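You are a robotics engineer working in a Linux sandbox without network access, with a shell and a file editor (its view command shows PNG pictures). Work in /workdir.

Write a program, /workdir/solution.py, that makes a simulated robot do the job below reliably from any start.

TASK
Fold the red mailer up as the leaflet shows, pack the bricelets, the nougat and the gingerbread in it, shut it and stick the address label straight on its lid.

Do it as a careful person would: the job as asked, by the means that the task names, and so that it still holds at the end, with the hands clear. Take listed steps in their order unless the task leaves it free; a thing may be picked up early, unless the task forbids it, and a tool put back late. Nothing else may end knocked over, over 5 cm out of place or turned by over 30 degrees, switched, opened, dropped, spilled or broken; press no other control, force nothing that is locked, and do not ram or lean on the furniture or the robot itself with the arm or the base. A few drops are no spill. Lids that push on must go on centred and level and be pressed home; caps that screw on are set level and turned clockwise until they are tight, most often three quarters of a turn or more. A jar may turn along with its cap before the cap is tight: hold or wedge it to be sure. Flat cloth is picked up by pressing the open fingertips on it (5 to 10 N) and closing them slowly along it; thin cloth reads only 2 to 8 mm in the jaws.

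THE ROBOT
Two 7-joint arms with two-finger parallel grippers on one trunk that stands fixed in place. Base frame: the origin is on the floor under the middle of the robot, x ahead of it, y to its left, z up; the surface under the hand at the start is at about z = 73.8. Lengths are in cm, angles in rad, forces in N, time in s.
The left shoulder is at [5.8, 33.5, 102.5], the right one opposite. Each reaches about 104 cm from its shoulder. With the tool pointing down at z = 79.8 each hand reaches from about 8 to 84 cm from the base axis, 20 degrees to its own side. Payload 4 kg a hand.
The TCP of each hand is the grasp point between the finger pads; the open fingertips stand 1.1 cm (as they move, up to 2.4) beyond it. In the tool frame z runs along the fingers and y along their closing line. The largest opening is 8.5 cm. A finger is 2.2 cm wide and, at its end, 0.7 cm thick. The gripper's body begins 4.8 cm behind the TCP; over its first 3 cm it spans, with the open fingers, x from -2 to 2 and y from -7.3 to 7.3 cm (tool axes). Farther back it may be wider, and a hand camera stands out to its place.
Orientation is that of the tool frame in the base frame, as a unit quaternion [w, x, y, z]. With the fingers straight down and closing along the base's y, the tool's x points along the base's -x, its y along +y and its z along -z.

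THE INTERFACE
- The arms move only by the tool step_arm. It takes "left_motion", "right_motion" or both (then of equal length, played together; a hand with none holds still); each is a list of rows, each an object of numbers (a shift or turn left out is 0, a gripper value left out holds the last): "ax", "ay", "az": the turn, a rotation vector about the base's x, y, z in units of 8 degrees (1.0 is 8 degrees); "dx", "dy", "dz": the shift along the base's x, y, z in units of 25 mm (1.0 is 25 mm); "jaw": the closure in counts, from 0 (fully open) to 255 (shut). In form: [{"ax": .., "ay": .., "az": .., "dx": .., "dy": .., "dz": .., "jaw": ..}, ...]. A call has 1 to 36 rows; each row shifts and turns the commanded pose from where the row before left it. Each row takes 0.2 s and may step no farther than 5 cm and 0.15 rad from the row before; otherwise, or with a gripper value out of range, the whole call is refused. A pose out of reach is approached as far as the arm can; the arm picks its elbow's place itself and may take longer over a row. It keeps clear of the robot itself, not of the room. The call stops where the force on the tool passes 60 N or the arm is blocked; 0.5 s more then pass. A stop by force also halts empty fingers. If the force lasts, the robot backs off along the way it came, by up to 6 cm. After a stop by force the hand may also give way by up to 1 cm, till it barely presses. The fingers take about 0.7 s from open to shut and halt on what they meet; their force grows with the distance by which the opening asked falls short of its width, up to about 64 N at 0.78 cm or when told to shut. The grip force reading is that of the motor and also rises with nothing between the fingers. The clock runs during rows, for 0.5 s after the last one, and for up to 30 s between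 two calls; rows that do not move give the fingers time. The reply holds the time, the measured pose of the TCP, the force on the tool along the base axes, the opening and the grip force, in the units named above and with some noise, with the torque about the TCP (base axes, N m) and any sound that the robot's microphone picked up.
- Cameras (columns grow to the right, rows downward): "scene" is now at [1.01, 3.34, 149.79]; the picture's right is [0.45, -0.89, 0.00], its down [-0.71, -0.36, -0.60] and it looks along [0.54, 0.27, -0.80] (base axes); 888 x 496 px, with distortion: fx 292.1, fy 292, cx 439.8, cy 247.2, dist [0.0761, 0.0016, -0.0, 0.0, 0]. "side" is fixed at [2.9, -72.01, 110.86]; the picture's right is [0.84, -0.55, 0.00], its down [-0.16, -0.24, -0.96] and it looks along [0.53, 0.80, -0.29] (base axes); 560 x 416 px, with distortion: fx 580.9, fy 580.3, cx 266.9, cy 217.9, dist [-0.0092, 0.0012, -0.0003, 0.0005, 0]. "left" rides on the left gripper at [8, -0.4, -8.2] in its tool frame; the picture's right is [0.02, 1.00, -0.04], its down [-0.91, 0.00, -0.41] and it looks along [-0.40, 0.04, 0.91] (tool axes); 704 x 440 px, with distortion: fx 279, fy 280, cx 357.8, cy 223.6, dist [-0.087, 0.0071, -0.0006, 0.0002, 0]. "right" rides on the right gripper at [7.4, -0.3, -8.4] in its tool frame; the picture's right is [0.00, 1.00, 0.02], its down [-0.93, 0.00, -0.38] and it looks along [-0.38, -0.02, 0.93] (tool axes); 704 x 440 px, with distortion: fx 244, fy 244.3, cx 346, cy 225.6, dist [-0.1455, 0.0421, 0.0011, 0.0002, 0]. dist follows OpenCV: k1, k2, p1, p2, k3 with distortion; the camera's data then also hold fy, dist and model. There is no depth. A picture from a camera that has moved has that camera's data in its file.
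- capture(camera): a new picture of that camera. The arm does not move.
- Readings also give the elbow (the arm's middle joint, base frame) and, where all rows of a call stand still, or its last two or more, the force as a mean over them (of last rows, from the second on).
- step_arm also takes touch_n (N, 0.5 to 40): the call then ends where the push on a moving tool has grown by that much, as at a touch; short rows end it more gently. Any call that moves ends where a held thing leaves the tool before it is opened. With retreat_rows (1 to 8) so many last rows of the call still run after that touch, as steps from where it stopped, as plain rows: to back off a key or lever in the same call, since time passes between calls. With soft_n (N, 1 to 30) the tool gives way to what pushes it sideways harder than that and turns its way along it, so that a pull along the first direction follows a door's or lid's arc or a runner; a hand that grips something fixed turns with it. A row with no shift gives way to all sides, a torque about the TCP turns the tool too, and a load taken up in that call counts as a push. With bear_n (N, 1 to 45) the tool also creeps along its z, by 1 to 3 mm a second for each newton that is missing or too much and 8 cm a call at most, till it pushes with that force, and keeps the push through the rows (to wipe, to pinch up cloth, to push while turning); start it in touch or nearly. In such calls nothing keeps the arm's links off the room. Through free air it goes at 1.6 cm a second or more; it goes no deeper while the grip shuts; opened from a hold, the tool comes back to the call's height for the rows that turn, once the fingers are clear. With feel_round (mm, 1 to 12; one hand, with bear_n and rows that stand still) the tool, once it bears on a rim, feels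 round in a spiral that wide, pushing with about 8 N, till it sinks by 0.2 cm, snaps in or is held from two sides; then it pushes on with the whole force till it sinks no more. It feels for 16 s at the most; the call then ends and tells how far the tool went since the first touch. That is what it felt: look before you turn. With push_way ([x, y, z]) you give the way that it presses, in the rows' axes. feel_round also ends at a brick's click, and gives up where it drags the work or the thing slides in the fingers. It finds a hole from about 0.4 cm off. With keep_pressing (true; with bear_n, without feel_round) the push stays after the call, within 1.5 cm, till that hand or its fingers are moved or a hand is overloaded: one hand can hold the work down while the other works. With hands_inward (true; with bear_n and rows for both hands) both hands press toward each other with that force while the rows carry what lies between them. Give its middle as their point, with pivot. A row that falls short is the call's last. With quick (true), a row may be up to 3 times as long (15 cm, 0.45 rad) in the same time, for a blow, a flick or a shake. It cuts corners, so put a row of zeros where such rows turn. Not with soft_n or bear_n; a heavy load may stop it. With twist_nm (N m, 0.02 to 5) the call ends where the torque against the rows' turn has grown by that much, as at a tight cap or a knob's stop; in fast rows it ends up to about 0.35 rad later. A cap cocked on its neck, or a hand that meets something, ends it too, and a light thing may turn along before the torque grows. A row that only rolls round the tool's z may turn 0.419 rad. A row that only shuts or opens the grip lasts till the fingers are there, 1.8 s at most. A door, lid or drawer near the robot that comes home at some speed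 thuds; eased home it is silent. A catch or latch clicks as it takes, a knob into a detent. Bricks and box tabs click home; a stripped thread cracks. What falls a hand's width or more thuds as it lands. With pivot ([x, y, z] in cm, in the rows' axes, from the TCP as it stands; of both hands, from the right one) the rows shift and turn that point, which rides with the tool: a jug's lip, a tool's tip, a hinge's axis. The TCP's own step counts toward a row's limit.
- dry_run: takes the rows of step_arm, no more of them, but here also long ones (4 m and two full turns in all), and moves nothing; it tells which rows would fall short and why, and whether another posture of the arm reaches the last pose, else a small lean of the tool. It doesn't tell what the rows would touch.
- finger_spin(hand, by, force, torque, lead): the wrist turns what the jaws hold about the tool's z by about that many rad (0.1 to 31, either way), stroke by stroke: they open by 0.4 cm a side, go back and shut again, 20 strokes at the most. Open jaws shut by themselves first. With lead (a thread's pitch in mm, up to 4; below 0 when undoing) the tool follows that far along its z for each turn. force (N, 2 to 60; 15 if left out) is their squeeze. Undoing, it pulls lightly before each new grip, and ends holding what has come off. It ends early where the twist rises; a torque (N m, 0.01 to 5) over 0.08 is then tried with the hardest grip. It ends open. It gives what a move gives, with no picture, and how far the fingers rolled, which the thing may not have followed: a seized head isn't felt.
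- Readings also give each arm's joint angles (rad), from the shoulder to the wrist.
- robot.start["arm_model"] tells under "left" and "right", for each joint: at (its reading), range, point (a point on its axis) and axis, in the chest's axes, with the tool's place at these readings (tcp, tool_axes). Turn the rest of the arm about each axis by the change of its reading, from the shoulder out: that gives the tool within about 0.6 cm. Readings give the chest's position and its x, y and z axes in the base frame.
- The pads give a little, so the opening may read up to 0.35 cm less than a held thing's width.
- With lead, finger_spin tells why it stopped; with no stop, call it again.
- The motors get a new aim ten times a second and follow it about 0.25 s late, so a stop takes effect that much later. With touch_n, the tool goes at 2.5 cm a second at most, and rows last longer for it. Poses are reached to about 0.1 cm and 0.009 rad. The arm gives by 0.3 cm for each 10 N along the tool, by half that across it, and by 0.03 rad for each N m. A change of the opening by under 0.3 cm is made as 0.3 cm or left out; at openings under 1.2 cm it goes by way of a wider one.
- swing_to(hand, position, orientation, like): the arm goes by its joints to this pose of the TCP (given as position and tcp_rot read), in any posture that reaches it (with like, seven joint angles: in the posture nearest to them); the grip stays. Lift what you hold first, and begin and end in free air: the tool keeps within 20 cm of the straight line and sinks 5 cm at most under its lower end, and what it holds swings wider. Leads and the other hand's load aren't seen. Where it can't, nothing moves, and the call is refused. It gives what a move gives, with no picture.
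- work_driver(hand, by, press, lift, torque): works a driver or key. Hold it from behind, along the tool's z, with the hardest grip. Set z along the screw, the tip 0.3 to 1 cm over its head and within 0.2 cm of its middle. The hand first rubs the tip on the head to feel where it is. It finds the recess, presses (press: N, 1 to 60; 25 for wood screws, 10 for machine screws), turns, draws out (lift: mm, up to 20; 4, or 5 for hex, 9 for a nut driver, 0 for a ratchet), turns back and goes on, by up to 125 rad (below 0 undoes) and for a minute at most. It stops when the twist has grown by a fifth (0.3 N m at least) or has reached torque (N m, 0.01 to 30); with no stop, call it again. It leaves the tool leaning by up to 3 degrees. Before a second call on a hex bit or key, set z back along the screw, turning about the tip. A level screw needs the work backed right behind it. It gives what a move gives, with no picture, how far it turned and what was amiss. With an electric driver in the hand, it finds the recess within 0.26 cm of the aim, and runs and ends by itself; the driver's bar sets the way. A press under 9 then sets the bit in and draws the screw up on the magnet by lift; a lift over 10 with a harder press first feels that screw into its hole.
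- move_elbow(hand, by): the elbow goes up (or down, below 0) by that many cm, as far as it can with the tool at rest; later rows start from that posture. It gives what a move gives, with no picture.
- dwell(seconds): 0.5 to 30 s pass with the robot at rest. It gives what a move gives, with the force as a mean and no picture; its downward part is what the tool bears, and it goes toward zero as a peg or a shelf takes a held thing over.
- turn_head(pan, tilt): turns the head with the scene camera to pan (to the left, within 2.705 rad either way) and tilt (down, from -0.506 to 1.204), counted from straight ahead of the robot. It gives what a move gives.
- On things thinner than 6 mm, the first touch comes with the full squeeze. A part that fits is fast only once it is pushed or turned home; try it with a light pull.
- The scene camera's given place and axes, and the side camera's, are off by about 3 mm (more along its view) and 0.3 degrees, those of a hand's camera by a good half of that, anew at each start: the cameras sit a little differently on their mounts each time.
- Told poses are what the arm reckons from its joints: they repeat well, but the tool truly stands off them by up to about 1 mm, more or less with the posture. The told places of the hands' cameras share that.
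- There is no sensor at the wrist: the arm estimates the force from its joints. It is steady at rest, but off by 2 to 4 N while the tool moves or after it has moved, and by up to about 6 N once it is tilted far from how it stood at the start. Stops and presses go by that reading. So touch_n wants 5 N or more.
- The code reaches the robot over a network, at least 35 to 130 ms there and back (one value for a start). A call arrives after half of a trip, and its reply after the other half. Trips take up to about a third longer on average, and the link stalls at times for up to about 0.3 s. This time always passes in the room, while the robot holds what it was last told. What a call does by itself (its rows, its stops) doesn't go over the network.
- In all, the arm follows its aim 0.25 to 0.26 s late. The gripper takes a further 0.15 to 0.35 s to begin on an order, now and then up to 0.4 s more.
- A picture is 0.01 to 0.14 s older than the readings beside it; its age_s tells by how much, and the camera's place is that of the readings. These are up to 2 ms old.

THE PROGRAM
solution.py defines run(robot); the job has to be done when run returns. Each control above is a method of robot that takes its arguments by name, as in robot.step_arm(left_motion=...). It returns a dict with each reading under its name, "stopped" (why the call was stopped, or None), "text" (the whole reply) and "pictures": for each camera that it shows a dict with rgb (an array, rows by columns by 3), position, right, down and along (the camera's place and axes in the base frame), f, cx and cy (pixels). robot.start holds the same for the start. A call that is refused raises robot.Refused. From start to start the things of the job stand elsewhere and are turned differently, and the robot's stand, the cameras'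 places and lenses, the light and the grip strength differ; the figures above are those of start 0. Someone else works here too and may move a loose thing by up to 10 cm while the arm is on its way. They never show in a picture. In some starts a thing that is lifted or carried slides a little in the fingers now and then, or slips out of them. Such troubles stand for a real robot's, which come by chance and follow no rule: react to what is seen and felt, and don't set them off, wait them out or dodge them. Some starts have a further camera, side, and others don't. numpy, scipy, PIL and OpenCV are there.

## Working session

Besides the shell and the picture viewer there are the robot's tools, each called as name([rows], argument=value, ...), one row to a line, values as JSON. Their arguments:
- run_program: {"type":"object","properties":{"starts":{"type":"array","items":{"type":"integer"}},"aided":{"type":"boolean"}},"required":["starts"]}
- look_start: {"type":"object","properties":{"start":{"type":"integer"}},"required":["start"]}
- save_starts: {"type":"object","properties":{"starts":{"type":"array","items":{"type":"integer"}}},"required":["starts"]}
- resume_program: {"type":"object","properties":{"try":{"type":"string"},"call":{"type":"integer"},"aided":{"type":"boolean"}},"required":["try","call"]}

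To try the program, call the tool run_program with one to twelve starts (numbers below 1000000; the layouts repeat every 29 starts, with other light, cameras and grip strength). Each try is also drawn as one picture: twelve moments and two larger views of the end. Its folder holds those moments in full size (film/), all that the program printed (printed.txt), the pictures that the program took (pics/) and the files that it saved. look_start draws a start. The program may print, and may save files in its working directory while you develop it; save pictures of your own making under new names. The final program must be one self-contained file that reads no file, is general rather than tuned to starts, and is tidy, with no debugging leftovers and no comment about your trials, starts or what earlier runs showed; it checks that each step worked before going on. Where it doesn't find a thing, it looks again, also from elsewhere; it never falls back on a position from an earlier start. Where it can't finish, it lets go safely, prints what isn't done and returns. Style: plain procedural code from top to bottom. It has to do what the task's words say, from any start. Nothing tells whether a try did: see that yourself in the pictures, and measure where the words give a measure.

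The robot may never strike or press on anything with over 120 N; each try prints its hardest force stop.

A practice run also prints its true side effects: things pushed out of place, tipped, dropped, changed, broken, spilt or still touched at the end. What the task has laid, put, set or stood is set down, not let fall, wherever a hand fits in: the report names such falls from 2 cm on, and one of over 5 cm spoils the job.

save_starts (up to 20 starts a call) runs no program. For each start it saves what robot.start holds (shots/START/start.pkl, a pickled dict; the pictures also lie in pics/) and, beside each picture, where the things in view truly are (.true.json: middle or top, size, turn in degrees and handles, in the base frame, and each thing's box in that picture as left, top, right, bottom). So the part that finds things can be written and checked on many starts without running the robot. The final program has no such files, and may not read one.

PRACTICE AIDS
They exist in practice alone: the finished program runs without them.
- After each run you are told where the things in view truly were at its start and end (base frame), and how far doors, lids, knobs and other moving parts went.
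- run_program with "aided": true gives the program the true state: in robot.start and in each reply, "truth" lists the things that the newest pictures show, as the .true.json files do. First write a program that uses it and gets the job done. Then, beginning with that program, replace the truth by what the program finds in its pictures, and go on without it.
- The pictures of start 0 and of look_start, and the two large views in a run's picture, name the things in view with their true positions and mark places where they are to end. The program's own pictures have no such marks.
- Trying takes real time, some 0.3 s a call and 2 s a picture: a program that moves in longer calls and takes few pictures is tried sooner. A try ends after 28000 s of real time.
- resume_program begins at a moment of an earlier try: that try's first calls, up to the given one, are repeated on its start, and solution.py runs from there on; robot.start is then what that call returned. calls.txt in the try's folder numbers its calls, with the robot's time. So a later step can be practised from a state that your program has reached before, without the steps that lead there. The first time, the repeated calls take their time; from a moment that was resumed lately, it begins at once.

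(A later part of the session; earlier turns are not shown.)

```bash
cd /workdir && cat dev/mk && ls && wc -l src/*
```

```text
#!/usr/bin/env python3
"""dev/mk [final | TO | TRY FROM [TO]] : builds solution.py"""
import sys,glob,re,base64,zlib,pickle
a=sys.argv[1:]; s=''.join(open(f).read() for f in sorted(glob.glob('/workdir/src/[a-y]_*.py')) if not(a==['final'] and '/x_' in f))
if a!=['final']:
    st,fr,to=None,0,99
    if len(a)==1: to=int(a[0])
    elif a:
        fr=int(a[1]); to=int(a[2]) if len(a)>2 else 99; d=glob.glob(f'/workdir/runs/{a[0]}')[0]; b=open(f'{d}/state{fr}.pkl','rb').read(); st=base64.b64encode(zlib.compress(b)); print('resume',d.split('/')[-1],'call',pickle.loads(b)['n'])
    names=list(dict.fromkeys(re.findall(r'^        \("[^"]+", (\w+)',open('/workdir/src/y_run.py').read(),re.M)))
    s+=f'\n_STATE={st!r}\n_FROM,_TO,_STEPS={fr},{to},{names}\n'+open('/workdir/src/z_dev.py').read()
open('/workdir/solution.py','w').write(s); compile(s,'solution.py','exec')
dev
pics
runs
shots
solution.py
src
start0
v
  269 src/a_base.py
  281 src/b_vision.py
  109 src/c_find.py
  157 src/d_prep.py
  152 src/e_cartons.py
  355 src/f_fold.py
  128 src/g_lid.py
  133 src/h_label.py
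   42 src/y_run.py
   70 src/z_dev.py
 1696 total
```

```bash
cd /workdir && cat src/a_base.py src/b_vision.py
```

```text
"""Folds the red mailer, packs three cartons into it, shuts it and labels it.

Lengths are in cm and angles in degrees. Most motions are written in the frame of the thing in
work: u to its right, v away from the robot, z up. A side is -1 for left and 1 for right, and names
the hand on that side as well. A waypoint is (TCP position, tool axes, jaw opening) in the base frame.
"""
import re
from contextlib import suppress
from types import SimpleNamespace

import cv2
import numpy as np
from scipy.ndimage import gaussian_filter1d, map_coordinates
from scipy.spatial.transform import Rotation

X, Y, UP = np.eye(3)
LEFT, RIGHT = SIDES = (-1, 1)
HAND = {LEFT: "left", RIGHT: "right"}
OPEN = 8.5
CARD = 0.19
HAND_DOWN = [-0.6, 0.55, -1.25, 1.45, 0.5, 1.5, 2.5]
HAND_LEVEL = [-1.2, 1.3, -0.2, 1.7, -0.9, 1.5, -1.8]

state = SimpleNamespace()


class Trouble(Exception):
    """A step did not work."""


# ---------------------------------------------------------------- geometry

def vec(*values):
    return np.array(values, float)


def unit(v):
    return np.asarray(v, float) / np.linalg.norm(v, axis=-1, keepdims=True)


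def sin(angle):
    return np.sin(np.radians(angle))


def cos(angle):
    return np.cos(np.radians(angle))


def bearing(v):
    return np.degrees(np.arctan2(v[1], v[0]))


def wrap(angle, period=360):
    return (angle + period / 2) % period - period / 2


def span(first, last, step):
    return np.linspace(first, last, int(np.ceil(abs(last - first) / step)) + 1)


def turn(axis, angle):
    return cv2.Rodrigues(unit(axis) * np.radians(angle))[0]


def frame(z, x):
    z = unit(z)
    x = unit(vec(*x) - z * (z @ x))
    return np.stack([x, np.cross(z, x), z], 1)


def down(camera, lean_u=0.0, lean_v=0.0):
    """Tool axes pointing down, the camera at that angle from +v toward +u, the wrist leaning by these slopes."""
    return frame((-lean_u, -lean_v, -1), (sin(camera), cos(camera), 0))


def finger_length(opening):
    """How far the fingertips stand beyond the TCP."""
    return np.sqrt(5.75 ** 2 - (opening / 2 - 0.57) ** 2) - 3.3


def work_at(place):
    """Makes a thing's place the frame of the motions that follow."""
    state.origin = vec(place["x"], place["y"], place["z"])
    state.axes = turn(UP, place["yaw"])


def at(point, tool, opening=0.0, finger=0):
    """The waypoint that puts the fingertips at a point; with finger +-1, the inner edge of that fingertip."""
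    tcp = vec(*point) - tool[:, 2] * finger_length(opening) - finger * tool[:, 1] * opening / 2
    return state.origin + state.axes @ tcp, state.axes @ tool, opening


# ---------------------------------------------------------------- motion

def read(reply):
    state.readings.update(reply)
    state.clicks += reply["text"].count("click")
    return reply


def pose(side):
    w, x, y, z = state.readings[HAND[side] + "_tcp_rot"]
    return vec(*state.readings[HAND[side] + "_position"]), Rotation.from_quat([x, y, z, w]).as_matrix()


def gap(side):
    return state.readings[HAND[side] + "_finger_gap"]


def grip_force(side):
    return state.readings[HAND[side] + "_grip_force"]


def force(side):
    return vec(*state.readings[HAND[side] + "_contact_force"])


def shoulder(side):
    return vec(*state.readings["chest position"]) + vec(5.8, -side * 33.5, 0)


def to_wrist(side, waypoint):
    return waypoint[0] - 31 * waypoint[1][:, 2] - shoulder(side)


def leeway(side, waypoint):
    """How far the wrist stays within the arm's reach."""
    return 23.25 - abs(np.linalg.norm(to_wrist(side, waypoint)) - 48.75)


def within_reach(side, waypoint):
    """The waypoint with the tool leaning about its fingertips as little as the arm needs to get there."""
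    for _ in range(40):
        if leeway(side, waypoint) > 0:
            break
        (tcp, tool, opening), wrist = waypoint, to_wrist(side, waypoint)
        leaning = turn(np.cross(tool[:, 2], wrist), 0.5 if np.linalg.norm(wrist) > 50 else -0.5) @ tool
        waypoint = tcp + (tool - leaning)[:, 2] * finger_length(opening), leaning, opening
    return waypoint


def fingertips(side):
    tcp, tool = pose(side)
    return state.axes.T @ (tcp + tool[:, 2] * finger_length(gap(side)) - state.origin)


def here(side, shift=(0, 0, 0), opening=None):
    tcp, tool, asked = state.aim[side]
    return tcp + state.axes @ vec(*shift), tool, asked if opening is None else opening


def wait(seconds):
    read(state.robot.dwell(seconds=seconds))


def turn_between(a, b):
    return Rotation.from_matrix(b[1] @ a[1].T).as_rotvec()


def blend(side, a, b, part):
    """A waypoint between two others; the wrist rolls the way round that its joint range allows."""
    leans, rolls = [], []
    for _, tool, _ in (a, b):
        across = np.cross(-UP, tool[:, 2])
        size = np.linalg.norm(across)
        leans.append(across / max(size, 1e-9) * np.arctan2(size, -tool[2, 2]))
        roll = bearing(cv2.Rodrigues(-leans[-1])[0] @ tool[:, 0])
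        rolls.append(wrap(roll - 45 * side) + 45 * side)
    roll = rolls[0] + (rolls[1] - rolls[0]) * part
    lean = cv2.Rodrigues(leans[0] + (leans[1] - leans[0]) * part)[0]
    return a[0] + (b[0] - a[0]) * part, lean @ frame(-UP, (cos(roll), sin(roll), 0)), a[2] + (b[2] - a[2]) * part


def row(a, b):
    values = [*(b[0] - a[0]) / 2.5, *np.degrees(turn_between(a, b)) / 8, np.clip(255 * (1 - b[2] / OPEN), 0, 255)]
    return dict(zip(("dx", "dy", "dz", "ax", "ay", "az", "jaw"), map(float, values)))


def subdivide(paths, step, turn_step):
    """Each hand's way in rows, and the row in which each waypoint is reached."""
    ways, ends = {side: [state.aim[side]] for side in paths}, []
    for goals in zip(*[[within_reach(side, goal) for goal in path] for side, path in paths.items()]):
        count = 1
        for side, goal in zip(paths, goals):
            last = ways[side][-1]
            rates = [turn_between(blend(side, last, goal, f), blend(side, last, goal, f + 0.1)) for f in (0, 0.45, 0.9)]
            count = max(count, np.linalg.norm(goal[0] - last[0]) / step,
                        10 * np.linalg.norm(rates, axis=1).max() / turn_step)
        for side, goal in zip(paths, goals):
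            last = ways[side][-1]
            ways[side] += [blend(side, last, goal, f) for f in span(0, 1, 1 / count)[1:]]
        ends.append(len(ways[side]) - 1)
    return ways, ends


def move(paths, step=4.0, turn_step=0.13, **options):
    """Leads one or both hands through their waypoints. Tells whether a touch ended it."""
    ways, ends = subdivide(paths, step, turn_step)
    done = 0
    while done < max(ends, default=0):
        count = min(36, ends[-1] - done)
        rows = {}
        for side, way in ways.items():
            points = [state.aim[side]] + way[done + 1:done + 1 + count]
            rows[HAND[side] + "_motion"] = [row(a, b) for a, b in zip(points, points[1:])]
        reply = read(state.robot.step_arm(**rows, **options))
        stop, short = reply["stopped"] or "", reply["text"].partition("out of reach")[2]
        last_row = re.search(r"row (\d+)", stop + short)
        done += np.clip(int(last_row[1]), 1, count) if last_row else count
        for side, way in ways.items():
            tcp, tool, opening = way[done]
            if stop or short:
                tcp, tool = pose(side)
            elif np.linalg.norm(force(side)) < 4:
                tcp = (tcp + pose(side)[0]) / 2
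            state.aim[side] = tcp, tool, opening
        if stop and "left the tool" not in stop:
            if "touch_n" in options:
                return True
            raise Trouble("the arm was " + stop)
        if short:
            missed = np.searchsorted(ends, done)
            if any(np.linalg.norm(way[ends[missed]][0] - pose(side)[0]) > 3 for side, way in ways.items()):
                raise Trouble("a pose is out of reach")
            return move({side: path[missed + 1:] for side, path in paths.items()}, step, turn_step, **options)
    return False


def go(side, *way, **options):
    return move({side: way}, **options)


def press(side, newtons):
    """Lowers a hand that is about to touch until it bears with that force."""
    for _ in range(10):
        missing = newtons - force(side)[2]
        if missing < 3:
            return
        go(side, here(side, (0, 0, -missing / 30)), step=0.5)
    raise Trouble("the hand finds nothing to press on")


def swing(side, waypoint, posture):
    """Goes to a waypoint by the joints, in about that posture; if need be by way of another one."""
    x, y, z, w = map(float, Rotation.from_matrix(waypoint[1]).as_quat())
    goal = {"hand": HAND[side], "position": waypoint[0].tolist(), "orientation": [w, x, y, z]}
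    for options in ({"like": posture}, {}, {"like": posture}):
        with suppress(state.robot.Refused):
            read(state.robot.swing_to(**goal, **options))
            if options:
                break
    state.aim[side] = (*pose(side), state.aim[side][2])
    if np.linalg.norm(pose(side)[0] - waypoint[0]) > 1:
        raise Trouble(f"the {HAND[side]} arm finds no way")


def shift_elbow(side, upward):
    read(state.robot.move_elbow(hand=HAND[side], by=upward))


def home(side):
    """Where a hand hides nothing on the table from the head's camera."""
    return vec(50, -side * 30, state.table + 32), frame(-UP, -X), OPEN


def swing_home(side):
    swing(side, home(side), HAND_DOWN)


# ---------------------------------------------------------------- seeing

def robot_spheres():
    """Spheres (x, y, z, radius) that cover both arms."""
    spheres = []
    for side in SIDES:
        tcp, tool = pose(side)
        half, tip = gap(side) / 2, finger_length(gap(side))
        parts = [(0, 0, -7, 3.2), (0, 0, -11, 4.6), (-3.5, 0, -10.3, 3.5), (8.4, 0, -10, 3), (5, 0, -16, 6.3)]
        parts += [(0, 0, z, 5.3) for z in span(-16, -31, 4)]
        for k in (-1, 1):
            parts += [(0, k * (half + 0.6), tip - back, 1.5) for back in (0.8, 2, 3.2)]
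            parts += [(0, k * (half + 1.6), tip - 5.2, 2.6), (0, k * (4 + half / 5), -6.3, 3.1)]
        spheres += [(*(tcp + tool @ part[:3]), part[3]) for part in np.array(parts)]
        elbow = vec(*state.readings[HAND[side] + "_elbow"])
        for end in (tcp - 31 * tool[:, 2], shoulder(side)):
            spheres += [(*point, 6) for point in np.linspace(elbow, end, 10)]
    return np.array(spheres)


def look(*cameras):
    """New pictures, each with its camera's name and the arms' places."""
    views = []
    for camera in cameras:
        name = HAND.get(camera, camera)
        view = dict(state.robot.capture(camera=name)["pictures"][name])
        view.update(name=name, rgb=np.asarray(view["rgb"], np.float32), spheres=robot_spheres())
        views.append(view)
    return views


def camera_pose(view, mounts):
    """The camera's place and axes, corrected for how it sits on its mount."""
    error = vec(*[mounts.get((view["name"], k), 0) for k in range(6)])
    axes = unit([view["right"], view["down"], view["along"]]).T
    return vec(*view["position"]) + axes @ error[:3], axes @ cv2.Rodrigues(np.radians(error[3:]))[0]


def sample(view, image, points):
    """An image's values at points of the camera frame, and whether they lie inside the picture."""
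    depth = np.maximum(points[..., 2], 1e-3)
    x, y = points[..., 0] / depth, points[..., 1] / depth
    k1, k2, p1, p2, k3 = view.get("dist", np.zeros(5))
    r = np.minimum(x * x + y * y, 9)
    gain = 1 + r * (k1 + r * (k2 + r * k3))
    column = view["cx"] + view["f"] * (x * gain + 2 * p1 * x * y + p2 * (r + 2 * x * x))
    line = view["cy"] + view.get("fy", view["f"]) * (y * gain + p1 * (r + 2 * y * y) + 2 * p2 * x * y)
    inside = (r < 3) & (1 + r * (3 * k1 + r * (5 * k2 + r * 7 * k3)) > 0.2)
    inside &= (column > 1) & (column < image.shape[1] - 2) & (line > 1) & (line < image.shape[0] - 2)
    return map_coordinates(image, [line, column], order=1, mode="nearest"), inside


def hidden(view, points):
    """Whether an arm stands before these points of the camera frame."""
    eye, axes = camera_pose(view, state.mounts)
    centres, radii = (view["spheres"][:, :3] - eye) @ axes, view["spheres"][:, 3]
    tangents = (centres ** 2).sum(1) - radii ** 2
    along = unit(points) @ centres.T
    nearer = along - radii < np.linalg.norm(points, axis=-1, keepdims=True)
    return ((tangents > 4) & (along > 0) & (along ** 2 > tangents) & nearer).any(-1)


def seen_at(view, image, points):
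    """An image's values at points of the base frame; zero where the camera cannot see them."""
    eye, axes = camera_pose(view, state.mounts)
    points = (points - eye) @ axes
    values, inside = sample(view, image, points)
    return values * (inside & ~hidden(view, points))


def edges_in(view, polygons, mounts):
    """The polygons' edges in the camera frame: starts, ends, and inward normals of their planes of sight."""
    eye, axes = camera_pose(view, mounts)
    starts = (np.vstack(polygons) - eye) @ axes
    ends = (np.vstack([part for p in polygons for part in (p[1:], p[:1])]) - eye) @ axes
    middles = (np.repeat([p.mean(0) for p in polygons], [len(p) for p in polygons], 0) - eye) @ axes
    normals = unit(np.cross(starts, ends))
    return starts, ends, normals * np.sign((normals * middles).sum(1, keepdims=True))


def covered(points, polygons, normals):
    """Whether the lines of sight through these points meet one of the convex polygons."""
    within = normals @ points.T > 0
    return np.any([part.all(0) for part in np.split(within, np.cumsum([len(p) for p in polygons])[:-1])], 0)


def match_area(views, colour, shape, guesses, spread, reach):
    """Moves a shape until it covers most of its colour and least of anything else."""
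    middle = np.vstack(shape(guesses[0])).mean(0)
    grid = np.stack(np.meshgrid(*[np.linspace(-reach, reach, 81)] * 2), -1).reshape(-1, 2)
    samples = []
    for view in views:
        eye, axes = camera_pose(view, state.mounts)
        centre = (middle - eye) @ axes
        points = centre + grid @ frame(centre, (1, 0.4, 0))[:, :2].T
        values, inside = sample(view, colour(view), points)
        inside &= ~hidden(view, 1.5 * points)
        samples.append((points[inside], values[inside]))

    def worth(place, guess):
        polygons = shape(place)
        total = -sum(((place[key] - guess[key]) / spread[key]) ** 2 for key in spread)
        for view, (points, values) in zip(views, samples):
            total += values[covered(points, polygons, edges_in(view, polygons, state.mounts)[2])].sum()
        return total

    results = []
    for guess in sorted(guesses, key=lambda g: -worth(g, g))[:3]:
        place, best = guess, worth(guess, guess)
        for size in (1, 1, 0.5, 0.5, 0.25, 0.25, 0.12):
            for key in spread:
                for sign in (-1, 1):
                    while True:
                        trial = {**place, key: place[key] + sign * size * spread[key]}
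                        value = worth(trial, guess)
                        if value <= best:
                            break
                        place, best = trial, value
        results.append((best, place))
    return max(results, key=lambda result: result[0])[1]


def outline_offsets(view, image, polygons, mounts, reach):
    """Points along a shape's outline (edge, part of it, outward direction), and how far outside them its colour ends."""
    starts, ends, normals = edges_in(view, polygons, mounts)
    counts = np.ceil(np.linalg.norm(ends - starts, axis=1) / 0.7).astype(int)
    edge = np.repeat(np.arange(len(counts)), counts)
    part = np.concatenate([(np.arange(n) + 0.5) / n for n in counts])[:, None]
    points, outward = starts[edge] + part * (ends - starts)[edge], -normals[edge]
    free = covered(points - 0.4 * outward, polygons, normals) & sample(view, image, points)[1]
    for away in (0.1, 0.7):
        free &= ~covered(points + away * outward, polygons, normals) & ~hidden(view, points + away * outward)
    points, outward = points[free], outward[free]
    steps = span(-reach - 0.5, reach + 0.5, 0.05)
    profiles, inside = sample(view, image, points[:, None] + steps[:, None] * outward[:, None])
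    falls = np.maximum(-gaussian_filter1d(profiles, 2, order=1), 0) * inside
    peaks = steps[np.argmax(falls / (1 + (steps / reach) ** 2), 1)]
    falls = falls * (abs(steps - peaks[:, None]) < 0.45)
    offsets = falls @ steps / (falls.sum(1) + 1e-9)
    return edge[free], part[free], outward, np.where(falls.sum(1) > 0.6, offsets, np.inf)


def match_outline(views, colour, shape, guess, spread, reaches=(1.5, 1.0, 0.6, 0.4)):
    """Lays a shape's outline exactly on its colour's edges. 'fit' is the share of the outline found there."""
    images = [colour(view) for view in views]
    place, keys = dict(guess), list(spread)
    for reach in reaches:
        trials = [place] + [{**place, key: place[key] + 0.01 * spread[key]} for key in keys]
        shapes = [shape(trial) for trial in trials]
        slopes, offsets = [], []
        for view, image in zip(views, images):
            edge, part, outward, offset = outline_offsets(view, image, shapes[0], {**state.mounts, **place}, reach)
            edges = [edges_in(view, polygons, {**state.mounts, **trial}) for trial, polygons in zip(trials, shapes)]
            moved = np.array([((a + part * (b - a)) * outward).sum(1) for a, b in ((e[0][edge], e[1][edge]) for e in edges)])
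            slopes.append(100 * (moved[1:] - moved[0]).T)
            offsets.append(offset)
        slopes, offsets = np.vstack(slopes), np.concatenate(offsets)
        count = len(offsets)
        slopes, offsets = slopes[np.isfinite(offsets)], offsets[np.isfinite(offsets)]
        strayed = vec(*[(place[key] - guess[key]) / spread[key] for key in keys])
        change = np.zeros(len(keys))
        for _ in range(6):
            weights = 10 / (1 + ((offsets - slopes @ change) / (0.6 * reach)) ** 2) ** 2
            change = np.linalg.solve((slopes.T * weights) @ slopes + np.eye(len(keys)), (slopes.T * weights) @ offsets - strayed)
        place.update({key: place[key] + step * spread[key] for key, step in zip(keys, change)})
        place["fit"] = (abs(offsets - slopes @ change) < 0.3).sum() / max(count, 20)
    return place


def placed(place, points):
    return np.asarray(points, float) @ turn(UP, place["yaw"]).T + vec(place["x"], place["y"], place["z"])


def shifted(place, shift, **changes):
    return {**place, **dict(zip("xyz", placed(place, shift))), **changes}


def apart(a, b):
    return np.hypot(a["x"] - b["x"], a["y"] - b["y"])


def rectangle(place):
    u, v = place["length"] / 2, place["width"] / 2
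    slope = cv2.Rodrigues(np.radians([place.get("pitch", 0), place.get("roll", 0), 0.0]))[0]
    return [placed(place, [(-u, -v, 0), (u, -v, 0), (u, v, 0), (-u, v, 0)] @ slope.T)]


def level(z):
    """A half-centimetre grid of points over the table, at height z."""
    return np.stack(np.meshgrid(span(15, 95, 0.5), span(-70, 70, 0.5), [z]), -1)[:, :, 0]


def densest(points, values, size):
    """The point of such a grid with the highest values round it."""
    x, y, z = points.reshape(-1, 3)[np.argmax(cv2.GaussianBlur(values.astype(np.float32), (0, 0), 2 * size))]
    return {"x": x, "y": y, "z": z}


def ratio(a, b, middle, width):
    """From -1 to 1 as a / b passes the middle value."""
    return np.clip(np.log((a + 3) / (b + 3) / middle) / width, -1, 1)


def channels(view):
    return cv2.split(cv2.GaussianBlur(view["rgb"], (0, 0), 0.6))


def red(view):
    r, g, _ = channels(view)
    return ratio(r, g, 1.66, 0.25)


def green(view):
    r, g, b = channels(view)
    return np.minimum(ratio(g, r, 1.1, 0.15), ratio(g, b, 1.0, 0.1))


def blue(view):
    r, g, b = channels(view)
    return np.minimum(ratio(b, r, 1.2, 0.3), ratio(b, g, 1.02, 0.15))


def pale_at(place):
    """The colour of a pale rectangle: nearer in brightness to its inside than to what lies round it."""
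    def pale(view):
        _, g, b = channels(view)
        corners = rectangle(place)[0]
        rim = np.vstack([np.linspace(a, b, 20) for a, b in zip(corners, np.roll(corners, 1, 0))]) - corners.mean(0)
        inner = seen_at(view, g + b, corners.mean(0) + 0.7 * rim)
        outer = seen_at(view, g + b, corners.mean(0) + rim + 3 * unit(rim))
        inner, outer = np.percentile(inner, 80) + 1, np.percentile(outer, 80) + 1
        return ratio(g + b, max(inner, 1.2 * outer) + outer, 0.5, 0.12)
    return pale


# ---------------------------------------------------------------- the mailer's shape

def across(*rows):
    """A symmetric outline from its right half."""
    return list(rows) + [(-u, v) for u, v in reversed(rows)]


def mailer_panels():
    """Each panel of the flat blank: the panel it hangs on, a point and the axis of its crease, its outline."""
    panels = {
        "floor": (None, (0, 0), X, across((9.3, -5.85), (9.3, 5.85))),
        "front": ("floor", (0, -5.85), -X, across((9.07, -12.95), (9.07, -5.85))),
        "back": ("floor", (0, 5.85), X, across((9.07, 5.85), (9.07, 13.05))),
        "lid": ("back", (0, 13.05), X, across((8.5, 13.05), (8.5, 24.45))),
        "tuck": ("lid", (0, 24.45), X, across((8.05, 24.45), (8, 29.3), (7.45, 30.6), (6.1, 31.15))),
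    }
    ear = [(9.07, 6.1), (14.45, 6.2), (14.45, 11.25), (11.9, 12.7), (9.07, 12.85)]
    wing = [(8.5, 13.3), (10.3, 13.65), (12.55, 15.15), (14.8, 18), (14.8, 21.7), (8.5, 24.1)]
    for side in SIDES:
        for name, parent, u, outline in (
                ("front ear", "front", 9.07, [(u, -v) for u, v in ear]),
                ("back ear", "back", 9.07, ear),
                ("wing", "lid", 8.5, wing),
                ("outer", "floor", 9.3, [(9.3, -5.85), (16.5, -5.85), (16.5, 5.85), (9.3, 5.85)]),
                ("top", ("outer", side), 16.5, [(16.5, -5.6), (17, -5.6), (17, 5.6), (16.5, 5.6)]),
                ("inner", ("top", side), 17, [(17, -5.6), (24, -5.25), (24, 5.25), (17, 5.6)])):
            panels[name, side] = (parent, (side * u, 0), -side * Y, [(side * a, b) for a, b in outline])
    return {name: (parent, vec(*point, CARD / 2), axis, np.array([(*p, CARD / 2) for p in outline]))
            for name, (parent, point, axis, outline) in panels.items()}


PANELS = mailer_panels()


def mailer(place):
    """The panels' outlines in the base frame, for a place and the creases' angles."""
    poses = {None: (turn(UP, place["yaw"]), vec(place["x"], place["y"], place["z"]))}
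    polygons = []
    for name, (parent, point, axis, outline) in PANELS.items():
        axes, origin = poses[parent]
        folded = axes @ turn(axis, place.get(name, 0))
        poses[name] = folded, origin + (axes - folded) @ point
        polygons.append(outline @ folded.T + poses[name][1])
    return polygons
```

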